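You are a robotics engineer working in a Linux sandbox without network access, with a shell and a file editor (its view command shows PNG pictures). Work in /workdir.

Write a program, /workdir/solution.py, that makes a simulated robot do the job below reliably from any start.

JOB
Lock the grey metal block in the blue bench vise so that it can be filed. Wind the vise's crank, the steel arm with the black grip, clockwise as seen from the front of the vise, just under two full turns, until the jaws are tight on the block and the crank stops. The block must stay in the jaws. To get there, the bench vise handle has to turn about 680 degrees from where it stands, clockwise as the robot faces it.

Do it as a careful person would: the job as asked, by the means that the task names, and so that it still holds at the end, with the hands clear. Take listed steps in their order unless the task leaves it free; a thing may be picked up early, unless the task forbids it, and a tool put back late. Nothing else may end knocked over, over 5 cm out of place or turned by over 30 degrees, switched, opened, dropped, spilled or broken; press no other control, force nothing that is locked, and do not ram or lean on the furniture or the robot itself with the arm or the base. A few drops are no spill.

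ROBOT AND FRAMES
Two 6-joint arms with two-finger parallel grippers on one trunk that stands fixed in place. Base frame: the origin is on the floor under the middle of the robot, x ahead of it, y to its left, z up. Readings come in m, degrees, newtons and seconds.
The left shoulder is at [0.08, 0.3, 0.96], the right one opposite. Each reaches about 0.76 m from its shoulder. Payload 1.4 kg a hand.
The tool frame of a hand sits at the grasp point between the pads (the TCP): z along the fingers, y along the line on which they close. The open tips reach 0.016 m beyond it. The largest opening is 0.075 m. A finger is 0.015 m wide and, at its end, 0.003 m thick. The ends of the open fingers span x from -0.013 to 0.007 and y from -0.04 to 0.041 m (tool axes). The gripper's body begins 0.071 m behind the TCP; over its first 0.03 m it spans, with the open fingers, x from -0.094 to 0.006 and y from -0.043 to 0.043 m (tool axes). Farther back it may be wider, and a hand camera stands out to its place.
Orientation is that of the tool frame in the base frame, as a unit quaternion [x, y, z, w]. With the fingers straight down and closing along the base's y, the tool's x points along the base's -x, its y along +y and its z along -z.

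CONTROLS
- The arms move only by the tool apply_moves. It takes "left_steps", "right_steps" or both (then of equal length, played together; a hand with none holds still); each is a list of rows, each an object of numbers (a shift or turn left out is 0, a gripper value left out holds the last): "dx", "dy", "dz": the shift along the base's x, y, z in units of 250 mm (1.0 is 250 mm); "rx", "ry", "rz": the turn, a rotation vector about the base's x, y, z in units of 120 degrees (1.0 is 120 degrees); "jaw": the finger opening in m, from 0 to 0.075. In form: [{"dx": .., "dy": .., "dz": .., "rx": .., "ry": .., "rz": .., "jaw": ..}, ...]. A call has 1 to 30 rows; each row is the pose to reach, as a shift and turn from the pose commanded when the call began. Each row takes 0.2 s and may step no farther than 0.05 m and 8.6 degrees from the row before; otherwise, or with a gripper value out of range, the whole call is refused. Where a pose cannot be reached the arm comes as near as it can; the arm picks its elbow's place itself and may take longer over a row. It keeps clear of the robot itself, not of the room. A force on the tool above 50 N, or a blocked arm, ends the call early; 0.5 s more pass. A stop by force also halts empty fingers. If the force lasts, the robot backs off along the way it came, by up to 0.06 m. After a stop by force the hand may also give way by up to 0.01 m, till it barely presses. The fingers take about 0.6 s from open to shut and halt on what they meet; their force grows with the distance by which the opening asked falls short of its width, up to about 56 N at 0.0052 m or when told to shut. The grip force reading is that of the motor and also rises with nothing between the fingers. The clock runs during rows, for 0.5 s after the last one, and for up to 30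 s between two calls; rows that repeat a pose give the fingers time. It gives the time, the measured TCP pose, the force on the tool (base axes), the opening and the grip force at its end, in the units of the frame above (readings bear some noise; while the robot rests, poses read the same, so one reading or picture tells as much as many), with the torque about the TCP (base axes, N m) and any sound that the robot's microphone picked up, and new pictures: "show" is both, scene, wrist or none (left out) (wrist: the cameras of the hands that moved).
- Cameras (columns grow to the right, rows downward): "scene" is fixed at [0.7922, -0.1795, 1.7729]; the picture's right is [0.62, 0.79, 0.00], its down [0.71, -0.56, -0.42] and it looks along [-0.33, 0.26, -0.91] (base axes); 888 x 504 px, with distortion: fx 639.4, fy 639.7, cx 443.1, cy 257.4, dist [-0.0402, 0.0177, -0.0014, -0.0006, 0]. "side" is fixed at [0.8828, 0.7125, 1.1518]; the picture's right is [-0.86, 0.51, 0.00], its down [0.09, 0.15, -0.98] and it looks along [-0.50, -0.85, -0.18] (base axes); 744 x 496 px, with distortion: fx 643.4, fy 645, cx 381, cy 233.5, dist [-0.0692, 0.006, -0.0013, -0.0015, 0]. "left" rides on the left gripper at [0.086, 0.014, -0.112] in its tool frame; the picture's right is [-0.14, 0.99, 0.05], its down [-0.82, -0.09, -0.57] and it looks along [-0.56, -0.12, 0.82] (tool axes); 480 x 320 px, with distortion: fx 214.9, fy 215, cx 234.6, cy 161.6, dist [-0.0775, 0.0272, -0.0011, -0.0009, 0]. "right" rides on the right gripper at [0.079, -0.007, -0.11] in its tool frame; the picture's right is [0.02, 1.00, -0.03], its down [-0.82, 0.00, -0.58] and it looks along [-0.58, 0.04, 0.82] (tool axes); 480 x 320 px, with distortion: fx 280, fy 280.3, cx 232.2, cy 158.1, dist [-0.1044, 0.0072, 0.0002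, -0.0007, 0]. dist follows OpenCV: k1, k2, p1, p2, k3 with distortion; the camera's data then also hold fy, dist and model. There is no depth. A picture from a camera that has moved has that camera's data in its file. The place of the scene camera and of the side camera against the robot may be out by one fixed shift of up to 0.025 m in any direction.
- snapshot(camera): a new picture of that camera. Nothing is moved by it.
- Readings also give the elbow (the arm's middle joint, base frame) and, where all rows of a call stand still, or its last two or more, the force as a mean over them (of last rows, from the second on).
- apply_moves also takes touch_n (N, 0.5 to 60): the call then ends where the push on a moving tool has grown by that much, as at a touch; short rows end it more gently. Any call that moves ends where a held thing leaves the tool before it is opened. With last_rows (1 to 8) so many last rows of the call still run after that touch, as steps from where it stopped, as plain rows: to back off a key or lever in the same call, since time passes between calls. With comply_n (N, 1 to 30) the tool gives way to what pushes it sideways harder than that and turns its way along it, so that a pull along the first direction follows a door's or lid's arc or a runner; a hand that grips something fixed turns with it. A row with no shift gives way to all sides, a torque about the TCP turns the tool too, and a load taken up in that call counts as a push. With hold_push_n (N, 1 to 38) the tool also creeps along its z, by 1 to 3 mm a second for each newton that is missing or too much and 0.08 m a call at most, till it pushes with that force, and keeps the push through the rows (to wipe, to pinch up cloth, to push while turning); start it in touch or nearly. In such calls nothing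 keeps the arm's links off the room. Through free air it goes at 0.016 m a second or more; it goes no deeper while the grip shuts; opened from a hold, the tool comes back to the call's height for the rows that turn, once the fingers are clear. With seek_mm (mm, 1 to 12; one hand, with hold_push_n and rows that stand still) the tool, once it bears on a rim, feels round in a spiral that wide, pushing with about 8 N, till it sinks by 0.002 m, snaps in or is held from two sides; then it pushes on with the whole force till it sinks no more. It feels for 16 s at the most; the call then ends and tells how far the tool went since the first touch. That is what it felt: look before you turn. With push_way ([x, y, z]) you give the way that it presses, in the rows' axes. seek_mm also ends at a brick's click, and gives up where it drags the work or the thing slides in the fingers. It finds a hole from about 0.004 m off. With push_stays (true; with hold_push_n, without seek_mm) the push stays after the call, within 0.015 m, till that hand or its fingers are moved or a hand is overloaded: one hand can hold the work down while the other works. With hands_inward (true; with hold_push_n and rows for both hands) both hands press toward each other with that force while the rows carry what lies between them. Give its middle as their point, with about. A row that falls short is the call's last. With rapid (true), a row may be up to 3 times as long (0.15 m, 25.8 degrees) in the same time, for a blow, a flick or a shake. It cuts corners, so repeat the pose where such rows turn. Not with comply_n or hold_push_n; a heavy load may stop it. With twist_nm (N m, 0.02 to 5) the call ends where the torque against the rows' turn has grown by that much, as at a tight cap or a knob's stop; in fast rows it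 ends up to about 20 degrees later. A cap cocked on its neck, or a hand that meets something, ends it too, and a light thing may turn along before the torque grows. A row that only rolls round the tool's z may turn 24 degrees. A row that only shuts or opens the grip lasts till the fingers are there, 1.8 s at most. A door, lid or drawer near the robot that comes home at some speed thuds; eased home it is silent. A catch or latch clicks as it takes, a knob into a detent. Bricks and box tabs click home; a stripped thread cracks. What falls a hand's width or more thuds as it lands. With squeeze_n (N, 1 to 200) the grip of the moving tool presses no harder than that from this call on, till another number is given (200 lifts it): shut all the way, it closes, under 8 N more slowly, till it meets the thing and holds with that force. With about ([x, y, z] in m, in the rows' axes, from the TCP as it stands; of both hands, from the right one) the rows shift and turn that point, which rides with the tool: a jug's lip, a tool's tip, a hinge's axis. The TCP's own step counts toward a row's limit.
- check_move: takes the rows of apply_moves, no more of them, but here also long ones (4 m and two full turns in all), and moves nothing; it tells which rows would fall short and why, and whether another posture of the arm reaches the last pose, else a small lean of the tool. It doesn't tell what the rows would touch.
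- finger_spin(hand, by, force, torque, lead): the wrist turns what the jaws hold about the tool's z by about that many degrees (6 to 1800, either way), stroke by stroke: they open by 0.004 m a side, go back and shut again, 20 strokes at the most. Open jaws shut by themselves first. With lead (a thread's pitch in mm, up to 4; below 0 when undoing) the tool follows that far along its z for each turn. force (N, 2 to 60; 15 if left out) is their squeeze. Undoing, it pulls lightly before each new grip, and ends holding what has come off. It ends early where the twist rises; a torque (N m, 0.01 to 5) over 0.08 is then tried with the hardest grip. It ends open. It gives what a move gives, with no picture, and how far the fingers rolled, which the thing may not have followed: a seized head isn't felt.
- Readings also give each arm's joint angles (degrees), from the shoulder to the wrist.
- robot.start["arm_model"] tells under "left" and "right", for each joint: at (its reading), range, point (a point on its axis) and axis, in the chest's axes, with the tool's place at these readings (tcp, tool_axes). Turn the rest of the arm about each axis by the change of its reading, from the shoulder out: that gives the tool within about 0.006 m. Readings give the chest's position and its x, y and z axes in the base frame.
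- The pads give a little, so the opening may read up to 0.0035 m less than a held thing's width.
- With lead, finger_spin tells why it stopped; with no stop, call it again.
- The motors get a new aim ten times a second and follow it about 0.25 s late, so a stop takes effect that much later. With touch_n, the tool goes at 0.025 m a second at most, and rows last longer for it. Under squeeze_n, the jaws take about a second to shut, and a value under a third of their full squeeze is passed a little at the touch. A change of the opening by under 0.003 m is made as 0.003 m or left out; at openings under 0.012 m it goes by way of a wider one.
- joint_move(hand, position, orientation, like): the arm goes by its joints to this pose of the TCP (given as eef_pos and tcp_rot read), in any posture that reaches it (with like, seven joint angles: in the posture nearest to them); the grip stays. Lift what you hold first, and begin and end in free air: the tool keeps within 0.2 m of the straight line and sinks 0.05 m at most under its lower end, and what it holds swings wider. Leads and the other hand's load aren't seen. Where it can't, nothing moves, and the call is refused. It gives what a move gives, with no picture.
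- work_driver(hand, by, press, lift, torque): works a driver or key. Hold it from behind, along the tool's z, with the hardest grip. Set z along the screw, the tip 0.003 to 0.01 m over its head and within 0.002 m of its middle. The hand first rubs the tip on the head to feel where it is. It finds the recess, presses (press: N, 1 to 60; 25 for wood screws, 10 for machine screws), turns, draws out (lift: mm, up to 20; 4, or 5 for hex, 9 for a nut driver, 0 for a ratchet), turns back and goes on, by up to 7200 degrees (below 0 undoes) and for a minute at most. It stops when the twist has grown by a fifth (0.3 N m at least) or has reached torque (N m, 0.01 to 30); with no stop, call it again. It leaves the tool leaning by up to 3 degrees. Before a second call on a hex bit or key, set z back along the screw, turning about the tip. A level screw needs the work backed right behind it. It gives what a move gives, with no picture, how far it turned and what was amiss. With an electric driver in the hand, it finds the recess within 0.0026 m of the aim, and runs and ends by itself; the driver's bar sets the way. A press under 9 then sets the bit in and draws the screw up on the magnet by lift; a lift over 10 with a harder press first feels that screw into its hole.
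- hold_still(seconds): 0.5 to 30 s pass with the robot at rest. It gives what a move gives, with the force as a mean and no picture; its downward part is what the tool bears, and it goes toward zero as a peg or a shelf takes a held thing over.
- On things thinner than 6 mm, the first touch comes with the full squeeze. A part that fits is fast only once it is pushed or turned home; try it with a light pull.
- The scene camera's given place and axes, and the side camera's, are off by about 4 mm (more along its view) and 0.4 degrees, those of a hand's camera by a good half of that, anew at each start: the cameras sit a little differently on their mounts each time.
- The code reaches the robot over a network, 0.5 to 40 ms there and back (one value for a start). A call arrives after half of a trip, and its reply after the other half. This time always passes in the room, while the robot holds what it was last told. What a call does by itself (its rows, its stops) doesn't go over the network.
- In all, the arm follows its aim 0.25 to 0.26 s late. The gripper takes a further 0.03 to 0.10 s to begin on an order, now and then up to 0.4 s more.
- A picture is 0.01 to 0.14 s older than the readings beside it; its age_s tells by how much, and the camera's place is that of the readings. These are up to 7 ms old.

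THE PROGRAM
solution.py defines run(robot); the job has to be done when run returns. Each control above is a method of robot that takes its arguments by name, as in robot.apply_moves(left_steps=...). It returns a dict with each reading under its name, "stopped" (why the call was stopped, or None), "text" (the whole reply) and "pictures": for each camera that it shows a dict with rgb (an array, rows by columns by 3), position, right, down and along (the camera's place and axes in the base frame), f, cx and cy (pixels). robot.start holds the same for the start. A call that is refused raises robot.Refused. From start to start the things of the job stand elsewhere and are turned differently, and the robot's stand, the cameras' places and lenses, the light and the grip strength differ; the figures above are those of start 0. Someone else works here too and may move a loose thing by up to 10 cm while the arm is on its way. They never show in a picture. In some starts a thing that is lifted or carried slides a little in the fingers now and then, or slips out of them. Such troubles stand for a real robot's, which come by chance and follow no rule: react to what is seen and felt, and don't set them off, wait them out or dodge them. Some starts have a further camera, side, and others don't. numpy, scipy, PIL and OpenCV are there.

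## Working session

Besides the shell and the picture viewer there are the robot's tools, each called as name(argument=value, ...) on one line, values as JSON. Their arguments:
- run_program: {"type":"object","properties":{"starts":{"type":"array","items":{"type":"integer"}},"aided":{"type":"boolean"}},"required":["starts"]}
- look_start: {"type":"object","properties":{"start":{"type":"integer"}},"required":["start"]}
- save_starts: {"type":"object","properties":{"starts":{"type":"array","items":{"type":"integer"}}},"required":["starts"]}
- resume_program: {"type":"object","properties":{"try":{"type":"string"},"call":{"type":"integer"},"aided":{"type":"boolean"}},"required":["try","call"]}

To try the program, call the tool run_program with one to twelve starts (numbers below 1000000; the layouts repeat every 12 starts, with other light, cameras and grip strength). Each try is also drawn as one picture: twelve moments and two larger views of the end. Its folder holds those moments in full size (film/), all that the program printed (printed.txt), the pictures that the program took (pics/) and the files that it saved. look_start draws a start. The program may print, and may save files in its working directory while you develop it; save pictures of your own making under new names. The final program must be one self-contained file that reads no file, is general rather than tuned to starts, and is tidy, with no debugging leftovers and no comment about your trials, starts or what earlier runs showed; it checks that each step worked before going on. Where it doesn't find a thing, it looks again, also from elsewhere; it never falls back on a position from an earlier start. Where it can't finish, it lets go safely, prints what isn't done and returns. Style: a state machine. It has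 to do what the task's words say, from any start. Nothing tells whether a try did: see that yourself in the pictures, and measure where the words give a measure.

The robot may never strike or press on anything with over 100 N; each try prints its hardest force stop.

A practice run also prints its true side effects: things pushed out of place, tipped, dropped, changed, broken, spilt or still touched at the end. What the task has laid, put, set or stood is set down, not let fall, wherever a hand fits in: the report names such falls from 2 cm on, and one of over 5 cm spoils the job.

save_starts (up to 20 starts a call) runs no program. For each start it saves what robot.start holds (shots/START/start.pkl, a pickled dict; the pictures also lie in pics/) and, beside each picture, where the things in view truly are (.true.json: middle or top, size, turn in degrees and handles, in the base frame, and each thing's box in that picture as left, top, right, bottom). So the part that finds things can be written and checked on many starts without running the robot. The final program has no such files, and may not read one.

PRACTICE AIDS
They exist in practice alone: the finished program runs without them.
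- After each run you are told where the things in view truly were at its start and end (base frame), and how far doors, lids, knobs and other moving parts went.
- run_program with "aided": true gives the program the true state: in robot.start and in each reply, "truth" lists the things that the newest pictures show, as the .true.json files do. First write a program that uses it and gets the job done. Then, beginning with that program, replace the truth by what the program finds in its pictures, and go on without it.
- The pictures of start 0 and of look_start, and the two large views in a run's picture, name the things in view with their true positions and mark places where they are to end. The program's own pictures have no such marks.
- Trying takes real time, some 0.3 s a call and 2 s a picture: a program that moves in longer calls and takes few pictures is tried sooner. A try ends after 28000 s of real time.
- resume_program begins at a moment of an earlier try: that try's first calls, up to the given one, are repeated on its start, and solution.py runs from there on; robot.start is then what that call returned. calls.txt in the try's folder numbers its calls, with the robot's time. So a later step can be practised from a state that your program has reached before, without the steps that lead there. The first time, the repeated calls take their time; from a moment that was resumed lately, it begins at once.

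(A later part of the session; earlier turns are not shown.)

View /workdir/m.png

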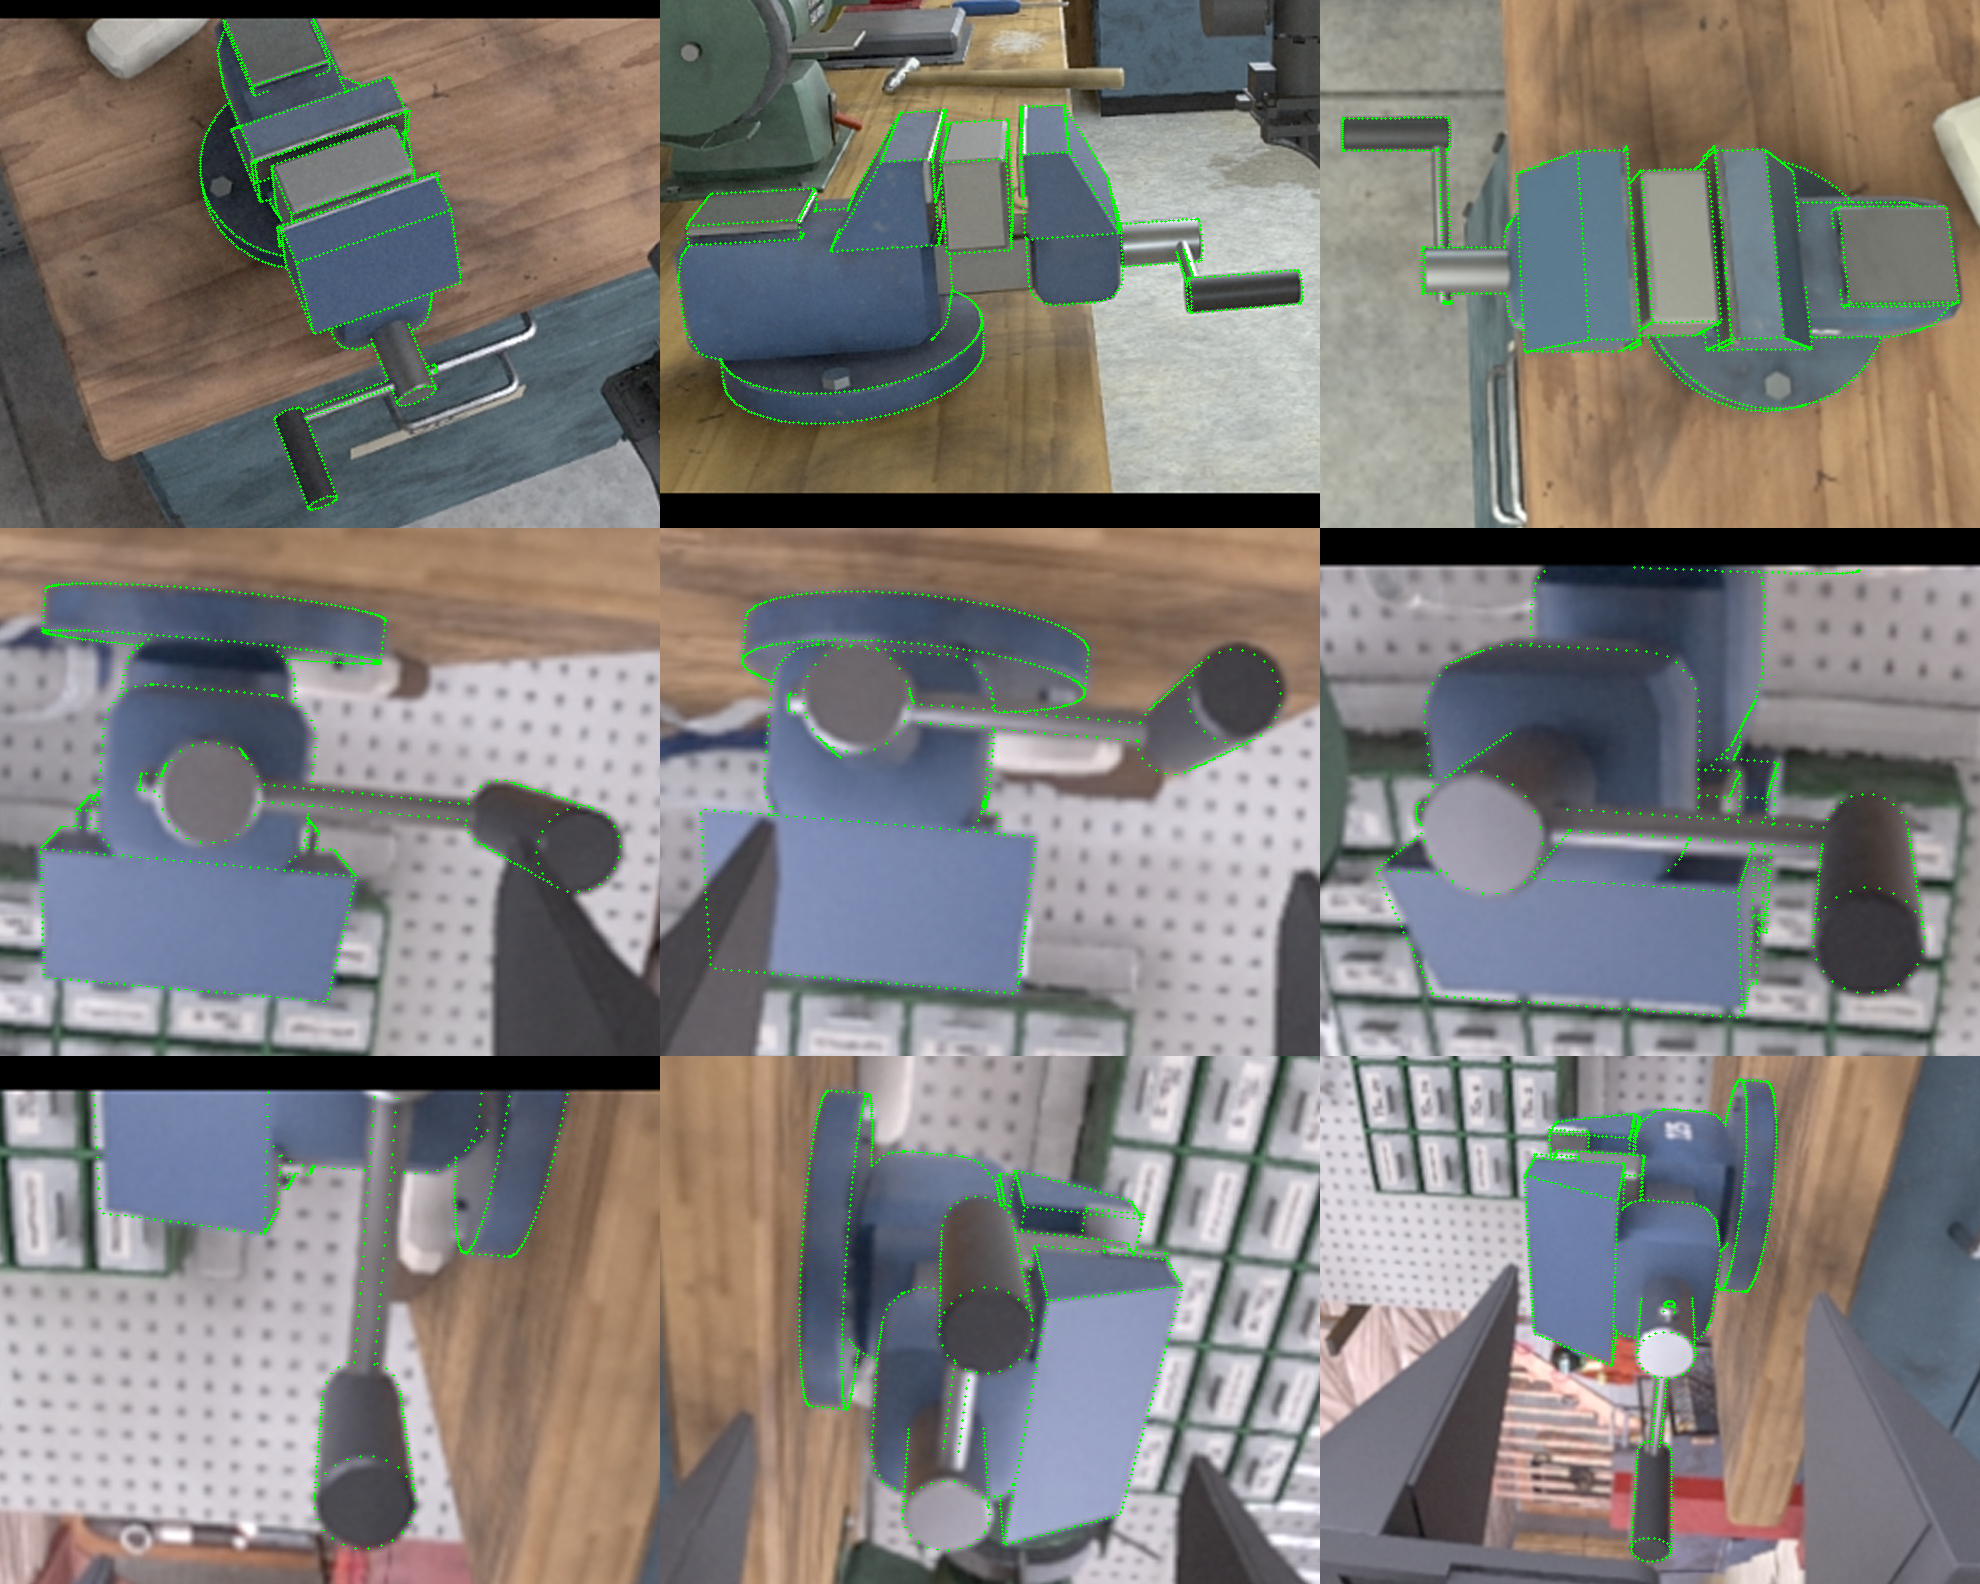

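```bash
cd /workdir; cat > solution.py <<'E'
import numpy as np, pickle
from scipy.spatial.transform import Rotation as Rot
np.set_printoptions(suppress=True,precision=1,linewidth=200)
def run(robot):
    tr=robot.start['truth']
    h=[t for t in tr if t['name']=='bench vise handle'][0]
    P=np.array(h['pivot'])+[0.008,0.003,-0.005];a=np.array(h['axis']);a/=np.linalg.norm(a)
    up=np.array([0,0,1.]);l=np.cross(up,a)
    log=[];H='right'
    def pose(ang,roll,back=0):
        R=Rot.from_rotvec(a*np.radians(roll))*Rot.from_matrix(np.column_stack([-up,l,a]))
        t=np.radians(ang)
        return P+a*(-.072-back+ang/360*.006)+.09*(l*np.cos(t)+up*np.sin(t))+R.apply([.003,0,0]),R
    cur=list(pose(0,-90,.08))
    robot.joint_move(hand=H,position=cur[0].tolist(),orientation=cur[1].as_quat().tolist())
    def go(L,jaw,show='none',**k):
        ps=[pose(*x) for x in L];rows=[]
        for p,R in ps:
            d=(p-cur[0])/.25;w=(R*cur[1].inv()).as_rotvec(degrees=True)/120
            rows.append(dict(dx=d[0],dy=d[1],dz=d[2],rx=w[0],ry=w[1],rz=w[2],jaw=jaw))
        r=robot.apply_moves(**{H+'_steps':rows},show=show,**k);cur[:]=ps[-1]
        t=np.radians(L[-1][0]);B=np.array([a,l*np.cos(t)+up*np.sin(t),-l*np.sin(t)+up*np.cos(t)])
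        now=[x['now']+180 for x in r['truth'] if x['name']=='bench vise handle']
        print(r['t'],L[-1],now,'err',B@(r[H+'_eef_pos']-cur[0])*1000,'rot',B@(Rot.from_quat(r[H+'_tcp_rot'])*cur[1].inv()).as_rotvec(degrees=True),'F',B@r[H+'_contact_force'],'T*10',B@r[H+'_torque']*10,r[H+'_opening'],r[H+'_finger_force'],r['stopped'],[x for x in r['text'].split('\n') if not x.startswith(('left','right','chest','t:'))])
        if show!='none':log.append(r)
        return r
    go([(0,-90,b) for b in np.linspace(.07,0,8)],.075,'wrist')
    go([(0,-90)],0,'wrist')
    for s in range(0,180,30): go([(s+d,s+d-90) for d in range(5,31,5)],0,'wrist' if s%90==60 else 'none')
    go([(180,90)],.075,'wrist')
    go([(180,90-d) for d in range(6,91,6)],.075,'wrist')
    go([(180,0)],0,'wrist',squeeze_n=20)
    for s in range(180,270,15): go([(s+d,0) for d in range(5,16,5)],0,'wrist')
    go([(270,0)],.075,'wrist')
    go([(270,0,b) for b in np.linspace(.01,.07,7)],.075,'wrist')
    pickle.dump(log,open('log.pkl','wb'))
E
```

```text
(no output)
```

run_program(starts=[2], aided=true)

```text
start 2: the program ran to its end; ended at 36 s after 20 calls; force stops 0; side effects: none; picture: runs/003_start2/film.png
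truly, at the start (base frame, m): bench vise handle middle [0.609, 0.029, 0.948], turned to -180.0 degrees (shut -4620.0, open 2880.0); aluminium block middle [0.74, -0.017, 0.998], turned -94.0 degrees; bench vise jaw middle [0.728, -0.016, 0.966], slid to -0.003 (shut -0.077, open 0.048)
truly, at the end (base frame, m): bench vise handle middle [0.61, -0.016, 0.912], turned to 76.3 degrees (shut -4620.0, open 2880.0); aluminium block middle [0.743, -0.017, 0.998], turned -94.0 degrees; bench vise jaw middle [0.733, -0.016, 0.966], slid to 0.0013 (shut -0.077, open 0.048); machine bench spark plug drawer middle [0.922, -0.12, 0.74], slid to 0.0 (shut 0.0, open 0.368)
truly, parts that move: bench vise handle turns from -4620 (shut) to 2880 (open) degrees: -180 at the start, -180.6 to 76.3 on the way, 76.3 at the end; bench vise jaw slides from -77 (shut) to 48 (open) mm: -3 at the start, -3 to 1.3 on the way, 1.3 at the end; machine bench spark plug drawer slides from 0 (shut) to 368 (open) mm: 0 at the start, 0 to 0 on the way, 0 at the end; machine bench socket drawer slides from 0 (shut) to 368 (open) mm: 0 at the start, 0 to 0 on the way, 0 at the end
3.6 (0, -90, np.float64(0.0)) [-0.5999999999999943] err [-2.6 -0.6  7.1] rot [ 0.3 -0.4 -0.3] F [-6.4 -8.6  2.6] T*10 [ 0.4 -0.2 -0.4] 0.075 0.1 None []
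4.7 (0, -90) [0.5] err [-1.6  0.2  5.5] rot [ 0.1 -0.3  0.2] F [-3.1 -3.6  1.8] T*10 [1.2 5.2 0.3] 0.0219 58.1 None []
6.5 (30, -60) [25.900000000000006] err [-1.5  2.   0.2] rot [-3.8  0.6  0.1] F [ 4.8  5.9 -2.9] T*10 [-4.4 -0.7 -5. ] 0.0219 58.2 None []
8.3 (60, -30) [55.599999999999994] err [-1.7  4.  -0.2] rot [-4.2  0.6 -0. ] F [ 2.3  2.2 -3.4] T*10 [-6.1  3.1 -0.6] 0.0219 58.2 None []
10.0 (90, 0) [85.6] err [-2.5  5.5 -1.7] rot [-4.2  0.3 -0.3] F [-0.2  3.4 -1.6] T*10 [-6.3  6.  -2.8] 0.0219 58.0 None []
11.8 (120, 30) [116.2] err [-3.1  6.6 -2.2] rot [-3.7 -0.1  0.6] F [-2.5  2.3 -0.8] T*10 [-5.7  4.9 -1.7] 0.0219 58.1 None []
13.5 (150, 60) [147.8] err [-3.7  6.6 -1.3] rot [-2.3 -0.8  1.3] F [-8.6  5.2 -1. ] T*10 [-3.2  5.9 -0.8] 0.0217 58.0 None []
15.2 (180, 90) [180.4] err [-3.8  6.7  1.5] rot [ 0.1 -1.   2.4] F [-11.5   4.9  -5. ] T*10 [-0.  -2.1 -1. ] 0.0217 57.4 None []
16.4 (180, 90) [180.4] err [-1.4 -0.2 -2.9] rot [ 0.3 -0.1  0.3] F [-2.8  0.4 -2. ] T*10 [-0.1  0.   0.5] 0.075 0.1 None []
19.9 (180, 0) [180.4] err [ 0.7  1.1 -1.9] rot [0.5 0.4 0. ] F [-1.9  1.9  0.7] T*10 [ 1.1  0.8 -0.3] 0.075 0.0 None []
24.2 (180, 0) [180.4] err [ 0.7  1.9 -1.7] rot [0.4 0.4 0.3] F [-2.   1.7 -0.1] T*10 [0.7 1.  0.8] 0.0222 17.6 None []
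25.4 (195, 0) [183.6] err [  0.6  -1.2 -18.9] rot [1.9 2.4 0.4] F [-8.5  4.2 -7.4] T*10 [ 1.1 -1.3 -5. ] 0.0224 18.9 None []
26.5 (210, 0) [190.6] err [  0.8  -5.2 -29.9] rot [ 3.7  5.1 -0.1] F [-14.4   5.5 -10.3] T*10 [ 1.7  0.  -9.5] 0.023 21.3 None []
28.2 (225, 0) [203.4] err [  1.3  -5.8 -31.6] rot [ 4.5  6.2 -0.3] F [-13.1   5.  -11.2] T*10 [  4.    0.9 -11.4] 0.0239 19.4 None []
29.3 (240, 0) [220.7] err [  0.9  -1.1 -26.1] rot [ 3.3  5.6 -0.1] F [-12.2   5.4 -13.3] T*10 [  5.2  -3.2 -14.7] 0.0247 22.8 None []
30.9 (255, 0) [241.4] err [ -0.1   7.6 -18.4] rot [0.5 3.8 1.1] F [-8.2  1.4 -8.3] T*10 [ 4.4 -3.1 -7.1] 0.0232 17.0 None []
32.6 (270, 0) [256.1] err [ -0.6  10.4 -21.5] rot [-0.2  3.8  0.7] F [-7.1 -1.6 -8.9] T*10 [ 4.  -5.3 -5.3] 0.0226 16.1 None []
33.7 (270, 0) [256.3] err [-0.9  4.  -3. ] rot [0.2 0.4 0.2] F [-0.4  0.3 -0.1] T*10 [-0.3  0.6  0.3] 0.0747 0.1 None []
35.7 (270, 0, np.float64(0.07)) [256.3] err [ 1.   8.1 -0.7] rot [-0.4 -0.   0.8] F [2.9 2.7 1.3] T*10 [-0.3 -0.4  1.1] 0.0747 0.0 None []
```

```bash
cd /workdir; python3 - <<'E'
s=open('solution.py').read()
i=s.index("    go([(0,-90)],0,'wrist')");j=s.index("    pickle.dump")
s=s[:i]+'''    for k in range(3):
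        go([(180*k,-90)],0,'wrist')
        go([(180*k+d,d-90) for d in range(6,181,6)],0,'wrist')
        go([(180*k+180,90)],.075)
        go([(180*k+180,90-d) for d in range(6,181,6)],.075,'wrist')
    go([(540,-90)],0,'wrist')
    go([(540+d,d-90) for d in range(5,91,5)],0,'wrist')
    for s in range(90,180,6):
        r=go([(540+s+d,s+d-90) for d in (3,6)],0)
        if np.linalg.norm(r[H+'_contact_force'])>35 or r['stopped']:break
    s+=6
    go([(540+s,s-90)],0,'both')
    now=[x['now']+180 for x in r['truth'] if x['name']=='bench vise handle'][0]
    go([(x,x-630) for x in np.linspace(540+s,now,8)],0,'wrist')
    go([(now,now-630)],.075,'wrist')
    go([(now,now-630,b) for b in np.linspace(.01,.09,7)],.075,'both')
    log.append(robot.snapshot(camera='side'))
    robot.hold_still(seconds=10)
'''+s[j:]
open('solution.py','w').write(s)
E
```

```text
(no output)
```

run_program(starts=[2], aided=true)

```text
start 2: the program ran to its end; ended at 86 s after 37 calls; force stops 0; side effects: none; picture: runs/004_start2/film.png
truly, at the start (base frame, m): bench vise handle middle [0.609, 0.029, 0.948], turned to -180.0 degrees (shut -4620.0, open 2880.0); aluminium block middle [0.74, -0.017, 0.998], turned -94.0 degrees; bench vise jaw middle [0.728, -0.016, 0.966], slid to -0.003 (shut -0.077, open 0.048)
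truly, at the end (base frame, m): bench vise handle middle [0.619, 0.017, 0.922], turned to 494.2 degrees (shut -4620.0, open 2880.0); aluminium block middle [0.744, -0.017, 0.998], turned -94.0 degrees; bench vise jaw middle [0.74, -0.017, 0.966], slid to 0.0082 (shut -0.077, open 0.048)
truly, parts that move: bench vise handle turns from -4620 (shut) to 2880 (open) degrees: -180 at the start, -180.6 to 500.3 on the way, 494.2 at the end; bench vise jaw slides from -77 (shut) to 48 (open) mm: -3 at the start, -3 to 8.3 on the way, 8.2 at the end; machine bench spark plug drawer slides from 0 (shut) to 368 (open) mm: 0 at the start, 0 to 0 on the way, 0 at the end; machine bench socket drawer slides from 0 (shut) to 368 (open) mm: 0 at the start, 0 to 0 on the way, 0 at the end
ot [-1.5 -0.1  0.3] F [-7.1 -4.9 -7.6] T*10 [-0.1 -4.9 -0.4] 0.0219 57.8 None []
57.0 (642, 12) [639.6] err [-1.6 -0.9 -5. ] rot [-2.2  0.   0.5] F [-8.2 -7.1 -8.8] T*10 [-0.2 -4.6  3.3] 0.0219 58.1 None []
57.9 (648, 18) [645.6] err [-1.6 -1.2 -4.4] rot [-2.2  0.1  0.2] F [-4.3 -3.  -2.7] T*10 [-2.2 -1.6 -0.1] 0.0219 58.1 None []
58.9 (654, 24) [651.3] err [-1.6 -1.4 -4.9] rot [-2.5  0.2  0.4] F [-5.6 -7.9 -4.9] T*10 [-2.1 -1.6  2.5] 0.0219 58.3 None []
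59.8 (660, 30) [658.0] err [-1.3 -1.5 -3.6] rot [-1.9  0.3  0.3] F [-4.9 -4.5 -3.9] T*10 [-1.7 -2.3  0.2] 0.0219 58.3 None []
60.7 (666, 36) [663.4] err [-1.5 -1.5 -4.4] rot [-2.5  0.4  0.2] F [-6.3 -6.7 -3.8] T*10 [-3.9 -3.2  1.4] 0.0219 57.9 None []
61.7 (672, 42) [667.8] err [-1.5 -1.2 -6.2] rot [-4.   0.3  0.1] F [-6.2 -5.3 -3.8] T*10 [-4.7 -5.5 -0.5] 0.0219 57.3 None []
62.6 (678, 48) [672.7] err [-0.9 -1.3 -8.2] rot [-4.9  0.3  0.1] F [-7.8 -9.7 -3.1] T*10 [-7.1 -6.3  3.4] 0.0219 58.0 None []
63.5 (684, 54) [676.6] err [ -0.9  -1.9 -11.1] rot [-6.8  0.5 -0.2] F [-10.9  -9.3  -3.7] T*10 [-10.1  -7.4   4.4] 0.0219 57.7 None []
64.5 (690, 60) [677.5] err [ -1.6  -1.4 -18. ] rot [-7.3  1.1 -0.1] F [-9.5 -8.7 -2.5] T*10 [-8.8 -8.3  5.9] 0.0219 57.8 None []
65.4 (696, 66) [677.9] err [ -1.9  -3.  -26.1] rot [-8.6  1.8 -0.4] F [ -9.4 -10.2  -2.4] T*10 [-9.8 -5.8  7.7] 0.0219 58.0 None []
66.3 (702, 72) [679.0] err [ -2.2  -4.7 -32.9] rot [-10.2   2.5  -0.5] F [-5.1 -7.8 -2.7] T*10 [-11.4  -7.2   9.2] 0.022 58.2 None []
67.3 (708, 78) [679.7] err [ -2.4  -8.2 -40.2] rot [-12.3   3.3  -0.7] F [-4.  -4.6 -1. ] T*10 [-13.9 -10.1   9.8] 0.0224 58.3 None []
68.2 (714, 84) [679.8] err [ -2.4 -10.9 -48.4] rot [-11.4   4.3  -0.9] F [-11. -14.  -1.] T*10 [ -6.2 -21.3  17.5] 0.0226 57.7 None []
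69.1 (720, 90) [680.3] err [ -2.4 -14.9 -54.9] rot [-12.3   4.6  -0.8] F [-6.6 -8.8 -3.9] T*10 [ -8.5 -18.2  22.8] 0.0226 58.0 None []
69.9 (720, 90) [680.3] err [ -2.4 -14.9 -55.1] rot [-12.2   4.6  -0.9] F [ -7.6 -10.   -1.6] T*10 [ -8.8 -16.4  18.7] 0.0226 58.1 None []
72.0 (np.float64(680.3), np.float64(50.299999999999955)) [674.2] err [-0.9  3.6 -8.5] rot [ 4.2  1.3 -0.4] F [-2.8 -0.9 -0.6] T*10 [11.3 -6.8 -4.6] 0.0215 57.8 None []
73.2 (680.3, 50.299999999999955) [674.2] err [-1.2  4.3 -8.6] rot [0.  0.7 0. ] F [-2.   0.3 -1.3] T*10 [ 0.8  0.3 -0.4] 0.075 0.1 None []
75.1 (680.3, 50.299999999999955, np.float64(0.09)) [674.2] err [ 0.9  4.8 -6.8] rot [-0.3  0.5  0.5] F [ 2.2  5.5 -0.6] T*10 [0.2 0.3 0.8] 0.075 0.1 None []
```

```bash
cd /workdir; head -18 runs/004_start2/printed.txt; python3 -c "
import cv2,glob,numpy as np
f=sorted(glob.glob('runs/004_start2/pics/*right.png'))[1:]
print(f)
ims=[cv2.imread(x) for x in f][:16]
cv2.imwrite('m.png',np.vstack([np.hstack(ims[i:i+4]) for i in range(0,16,4)]))"
```

```text
3.6 (0, -90, np.float64(0.0)) [-0.5999999999999943] err [-2.4 -0.8  6.2] rot [ 0.7 -0.5 -0.1] F [-6.2 -7.9  1.8] T*10 [ 0.9 -0.3 -0.5] 0.075 0.1 None []
4.7 (0, -90) [-0.09999999999999432] err [-1.9 -0.5  4.6] rot [ 0.4 -0.2 -0.2] F [-4.2 -5.1  1.9] T*10 [1.4 5.4 1. ] 0.0219 58.1 None []
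11.2 (180, 90) [179.6] err [-4.1  6.   0. ] rot [ 0.6 -0.6  2.1] F [-7.8  3.4 -2.4] T*10 [ 0.2 -8.9  1.7] 0.0217 58.2 None []
12.4 (180, 90) [179.6] err [-2.  -0.8 -2.1] rot [ 0.5 -0.   0. ] F [-2.3  1.5 -2.4] T*10 [ 1.1 -0.3  0.6] 0.075 0.0 None []
18.9 (180, -90) [179.6] err [-1.2  1.6 -1.9] rot [ 0.2 -0.1  0.1] F [-3.4  3.6 -1.7] T*10 [ 0.9 -0.2 -0.4] 0.075 0.1 None []
20.1 (180, -90) [180.0] err [-0.9  1.7 -2. ] rot [0.2 0.1 0.1] F [-1.4  2.3 -1.9] T*10 [ 1.  -0.2 -0.4] 0.0219 57.9 None []
26.6 (360, 90) [355.7] err [ 0.1 -2.9 -5. ] rot [-4.4  0.5 -0.8] F [-5.5 -3.5  4.1] T*10 [-8.1  7.5 -3.5] 0.0219 57.7 None []
27.7 (360, 90) [355.7] err [-0.7 -0.2 -0.6] rot [-1.   0.2 -0.1] F [-0.7  0.2  1.4] T*10 [-1.3  0.6 -0.6] 0.075 0.0 None []
34.3 (360, -90) [355.7] err [ 1.8 -1.2  4.3] rot [ 0.2 -0.1 -0.1] F [-5.5 -8.   2. ] T*10 [0.8 0.2 0.3] 0.075 0.0 None []
35.6 (360, -90) [357.6] err [ 1.9 -0.6  1. ] rot [-0.4  0.4  0.1] F [1.9 1.2 1.4] T*10 [-0.5  4.5 -2.6] 0.0217 57.8 None []
42.1 (540, 90) [537.4] err [ 0.9  1.9 -3.4] rot [ 0.2 -0.6  1. ] F [-1.6  2.6 -6.4] T*10 [ -0.4 -12.3  -2.7] 0.0217 57.9 None []
43.3 (540, 90) [537.5] err [ 0.8  1.6 -5.5] rot [ 0.2 -0.1  0.6] F [-1.2  0.2 -3. ] T*10 [ 0.7 -0.6  0.7] 0.0747 0.1 None []
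49.8 (540, -90) [537.5] err [ 0.2  1.3 -2.8] rot [ 0.3 -0.1 -0.2] F [-2.4  4.5 -2.9] T*10 [-0.3 -0.9 -0.6] 0.0747 0.1 None []
51.0 (540, -90) [539.6] err [ 0.3  1.8 -2.5] rot [ 0.5  0.2 -0.1] F [-1.1  1.2  0. ] T*10 [ 1.1  1.1 -0.7] 0.0219 58.0 None []
55.1 (630, 0) [628.2] err [-1.7 -0.9 -4.2] rot [-1.6 -0.   0.4] F [-3.4 -1.  -3.3] T*10 [-1.8 -1.5 -0.8] 0.0219 57.3 None []
56.0 (636, 6) [634.3] err [-1.5 -0.5 -3.9] rot [-1.5 -0.1  0.3] F [-7.1 -4.9 -7.6] T*10 [-0.1 -4.9 -0.4] 0.0219 57.8 None []
57.0 (642, 12) [639.6] err [-1.6 -0.9 -5. ] rot [-2.2  0.   0.5] F [-8.2 -7.1 -8.8] T*10 [-0.2 -4.6  3.3] 0.0219 58.1 None []
57.9 (648, 18) [645.6] err [-1.6 -1.2 -4.4] rot [-2.2  0.1  0.2] F [-4.3 -3.  -2.7] T*10 [-2.2 -1.6 -0.1] 0.0219 58.1 None []
['runs/004_start2/pics/002_right.png', 'runs/004_start2/pics/003_right.png', 'runs/004_start2/pics/004_right.png', 'runs/004_start2/pics/007_right.png', 'runs/004_start2/pics/009_right.png', 'runs/004_start2/pics/010_right.png', 'runs/004_start2/pics/013_right.png', 'runs/004_start2/pics/015_right.png', 'runs/004_start2/pics/016_right.png', 'runs/004_start2/pics/019_right.png', 'runs/004_start2/pics/021_right.png', 'runs/004_start2/pics/022_right.png', 'runs/004_start2/pics/041_right.png', 'runs/004_start2/pics/042_right.png', 'runs/004_start2/pics/043_right.png', 'runs/004_start2/pics/044_right.png']
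```

View /workdir/m.png

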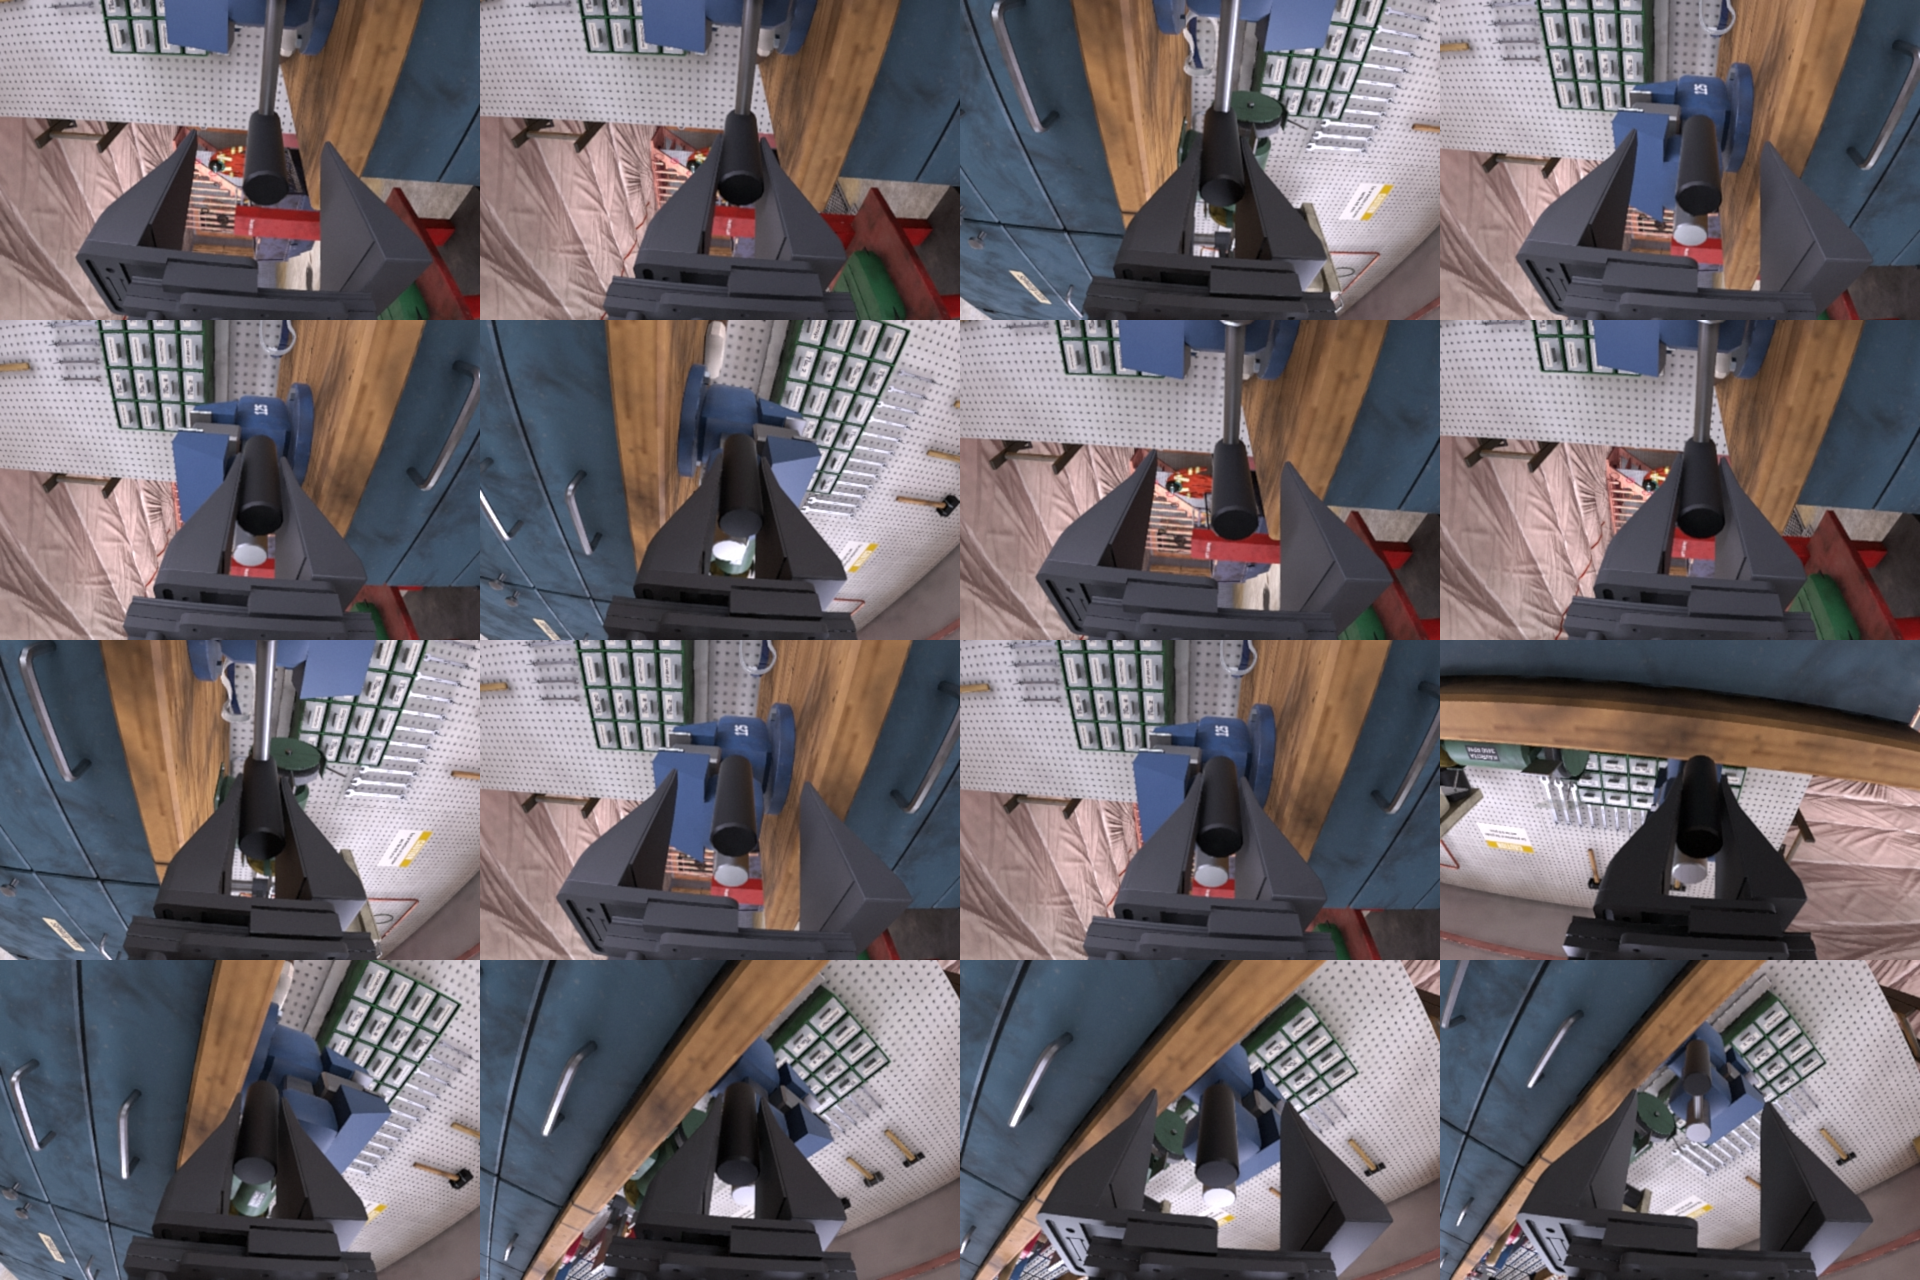

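```bash
cd /workdir; cp solution.py dev/exp_full.py; python3 - <<'E'
s=open('solution.py').read()
s=s.replace("P=np.array(h['pivot'])+","P=np.array([0.646,-0.01,0.948])+").replace("def pose(ang,roll,back=0):","def pose(ang,roll,back=0,tan=0):").replace("+R.apply([.003,0,0]),R","+R.apply([.003,0,0])+tan*(-l*np.sin(t)+up*np.cos(t)),R")
s=s.replace("cur=list(pose(0,-90,.08))","cur=list(pose(678,48));print(h)").replace("    robot.joint_move(","    #robot.joint_move(")
i=s.index("    go([(0,-90,b)");j=s.index("    pickle.dump")
s=s[:i]+'''    for t in range(0,120,15):
        r=go([(678,50,0,(t+d)/1000) for d in (5,10,15)],0)
    for t in range(120,20,-35):
        r=go([(678,50,0,(t-d)/1000) for d in range(5,36,5)],0)
    go([(678,50,0,.015)],.075,'wrist')
    go([(678,50,b/100,.01) for b in range(1,10)],.075,'both')
    log.append(robot.snapshot(camera='side'))
    for i in range(3):print(robot.hold_still(seconds=20)['truth'][0]['now'])
'''+s[j:]
open('solution.py','w').write(s)
E
```

```text
(no output)
```

resume_program(try="004_start2", call=30, aided=true)

```text
start 2: the program ran to its end; ended at 148 s after 17 calls; force stops 1, the hardest at 50 N; side effects: none; picture: runs/005_start2/film.png
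truly, at the start (base frame, m): bench vise handle middle [0.609, 0.029, 0.948], turned to -180.0 degrees (shut -4620.0, open 2880.0); aluminium block middle [0.74, -0.017, 0.998], turned -94.0 degrees; bench vise jaw middle [0.728, -0.016, 0.966], slid to -0.003 (shut -0.077, open 0.048)
truly, at the end (base frame, m): bench vise handle middle [0.619, 0.02, 0.925], turned to 501.3 degrees (shut -4620.0, open 2880.0); aluminium block middle [0.744, -0.017, 0.998], turned -94.0 degrees; bench vise jaw middle [0.74, -0.017, 0.966], slid to 0.0084 (shut -0.077, open 0.048)
truly, parts that move: bench vise handle turns from -4620 (shut) to 2880 (open) degrees: -180 at the start, -180.6 to 501.9 on the way, 501.3 at the end; bench vise jaw slides from -77 (shut) to 48 (open) mm: -3 at the start, -3 to 8.4 on the way, 8.4 at the end; machine bench spark plug drawer slides from 0 (shut) to 368 (open) mm: 0 at the start, 0 to 0 on the way, 0 at the end; machine bench socket drawer slides from 0 (shut) to 368 (open) mm: 0 at the start, 0 to 0 on the way, 0 at the end
0.015) [680.1] err [-2.   2.8 -4.8] rot [24.5  5.   0.4] F [-21.5 -20.7 -18.2] T*10 [ -3.9 -40.   -2.3] 0.023 58.5 None []
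70.5 (678, 50, 0, 0.03) [681.0] err [ -1.4   2.9 -18.3] rot [22.9  6.9 -1.3] F [-23.7 -23.3 -19.3] T*10 [ -5.5 -35.7   7. ] 0.0241 57.9 None []
71.6 (678, 50, 0, 0.045) [681.3] err [ -1.    2.9 -32.7] rot [20.7  9.2 -3. ] F [-23.9 -21.7 -19.9] T*10 [ -4.9 -32.3   6.2] 0.0258 57.8 None []
72.7 (678, 50, 0, 0.06) [681.6] err [ -0.    3.1 -47.3] rot [18.2 11.6 -4.8] F [-26.9 -23.6 -20.9] T*10 [ -4.6 -33.1   6.5] 0.0277 57.8 None []
73.7 (678, 50, 0, 0.075) [681.7] err [ -0.6   2.  -66.4] rot [15.6 13.3 -6.5] F [ 0.5 -0.5 -0.1] T*10 [ -2.9 -13.2  -3.4] 0.0287 58.1 stopped in row 3 (right hand): the force on the tool passed its limit at 50 N (the readings are from after the stop); the commanded pose is now the measured one ['stops so far: 1, the hardest at 50 N', 'stopped in row 3 (right hand): the force on the tool passed its limit at 50 N (the readings are from after the stop); the commanded pose is now the measured one']
74.8 (678, 50, 0, 0.09) [681.7] err [ -0.7   2.7 -80.7] rot [15.7 13.2 -6.4] F [-12.1 -13.5 -12.6] T*10 [ -1.7 -36.1  -2.6] 0.0283 58.3 None ['stops so far: 1, the hardest at 50 N']
76.0 (678, 50, 0, 0.105) [681.7] err [ -0.9   3.2 -95.3] rot [13.4 15.1 -7.7] F [-14.2 -15.7 -13.3] T*10 [ -0.5 -36.   -0.9] 0.0298 58.2 None ['stops so far: 1, the hardest at 50 N']
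77.1 (678, 50, 0, 0.12) [681.8] err [  -1.     3.5 -110.2] rot [11.4 16.9 -9. ] F [-16.8 -18.  -15.8] T*10 [  0.3 -39.4   1.1] 0.0314 57.9 None ['stops so far: 1, the hardest at 50 N']
79.0 (678, 50, 0, 0.085) [681.9] err [ -0.6   2.  -76. ] rot [15.2 14.1 -8. ] F [-1.3 -1.3 -0.5] T*10 [ -1.8 -13.3  -2.5] 0.0287 57.5 None ['stops so far: 1, the hardest at 50 N']
81.0 (678, 50, 0, 0.05) [681.9] err [ -0.6   0.5 -42.3] rot [21.2  9.6 -6.2] F [1.1 1.8 1.9] T*10 [ -0.2 -11.5  -5.8] 0.0251 58.1 None ['stops so far: 1, the hardest at 50 N']
82.9 (678, 50, 0, 0.015) [681.9] err [-1.2  0.1 -8.1] rot [26.8  5.6 -3.3] F [5.  4.1 6.6] T*10 [ 1.4  1.3 -2.6] 0.0224 57.9 None ['stops so far: 1, the hardest at 50 N']
84.1 (678, 50, 0, 0.015) [681.8] err [ -1.3   1.6 -34.8] rot [21.6  9.  -4.2] F [0.  0.7 2.9] T*10 [-1.   0.1  0.4] 0.075 0.3 None ['stops so far: 1, the hardest at 50 N']
86.4 (678, 50, 0.09, 0.01) [681.3] err [  0.1   8.1 -70.6] rot [16.3 12.9 -4.9] F [ 2.6  4.2 -0.2] T*10 [-1.   0.2  0.7] 0.075 0.1 None ['stops so far: 1, the hardest at 50 N']
501.3
501.3
501.3
```

```bash
cd /workdir; cat runs/004_start2/calls.txt | tr '\n' ';'; echo; head -3 runs/005_start2/printed.txt; ls runs/005_start2/pics
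```

```text
1 1.4 s joint_move;2 3.6 s apply_moves;3 4.7 s apply_moves;4 11.2 s apply_moves;5 12.4 s apply_moves;6 18.9 s apply_moves;7 20.1 s apply_moves;8 26.6 s apply_moves;9 27.7 s apply_moves;10 34.3 s apply_moves;11 35.6 s apply_moves;12 42.1 s apply_moves;13 43.3 s apply_moves;14 49.8 s apply_moves;15 51.0 s apply_moves;16 55.1 s apply_moves;17 56.0 s apply_moves;18 57.0 s apply_moves;19 57.9 s apply_moves;20 58.9 s apply_moves;21 59.8 s apply_moves;22 60.7 s apply_moves;23 61.7 s apply_moves;24 62.6 s apply_moves;25 63.5 s apply_moves;26 64.5 s apply_moves;27 65.4 s apply_moves;28 66.3 s apply_moves;29 67.3 s apply_moves;30 68.2 s apply_moves;31 69.1 s apply_moves;32 69.9 s apply_moves;33 72.0 s apply_moves;34 73.2 s apply_moves;35 75.1 s apply_moves;36 75.2 s snapshot;37 85.7 s hold_still;
{'name': 'bench vise handle', 'centre': [0.619, 0.02, 0.924], 'handles': [[0.592, 0.062, 0.89]], 'moves': 'turns', 'axis': [1.0, -0.07, 0.0], 'pivot': [0.657, -0.011, 0.948], 'now': 499.8, 'shut_open': [-4620.0, 2880.0]}
69.3 (678, 50, 0, 0.015) [680.1] err [-2.   2.8 -4.8] rot [24.5  5.   0.4] F [-21.5 -20.7 -18.2] T*10 [ -3.9 -40.   -2.3] 0.023 58.5 None []
70.5 (678, 50, 0, 0.03) [681.0] err [ -1.4   2.9 -18.3] rot [22.9  6.9 -1.3] F [-23.7 -23.3 -19.3] T*10 [ -5.5 -35.7   7. ] 0.0241 57.9 None []
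055_right.json
055_right.png
056_right.json
056_right.png
056_scene.json
056_scene.png
057_side.json
057_side.png
```

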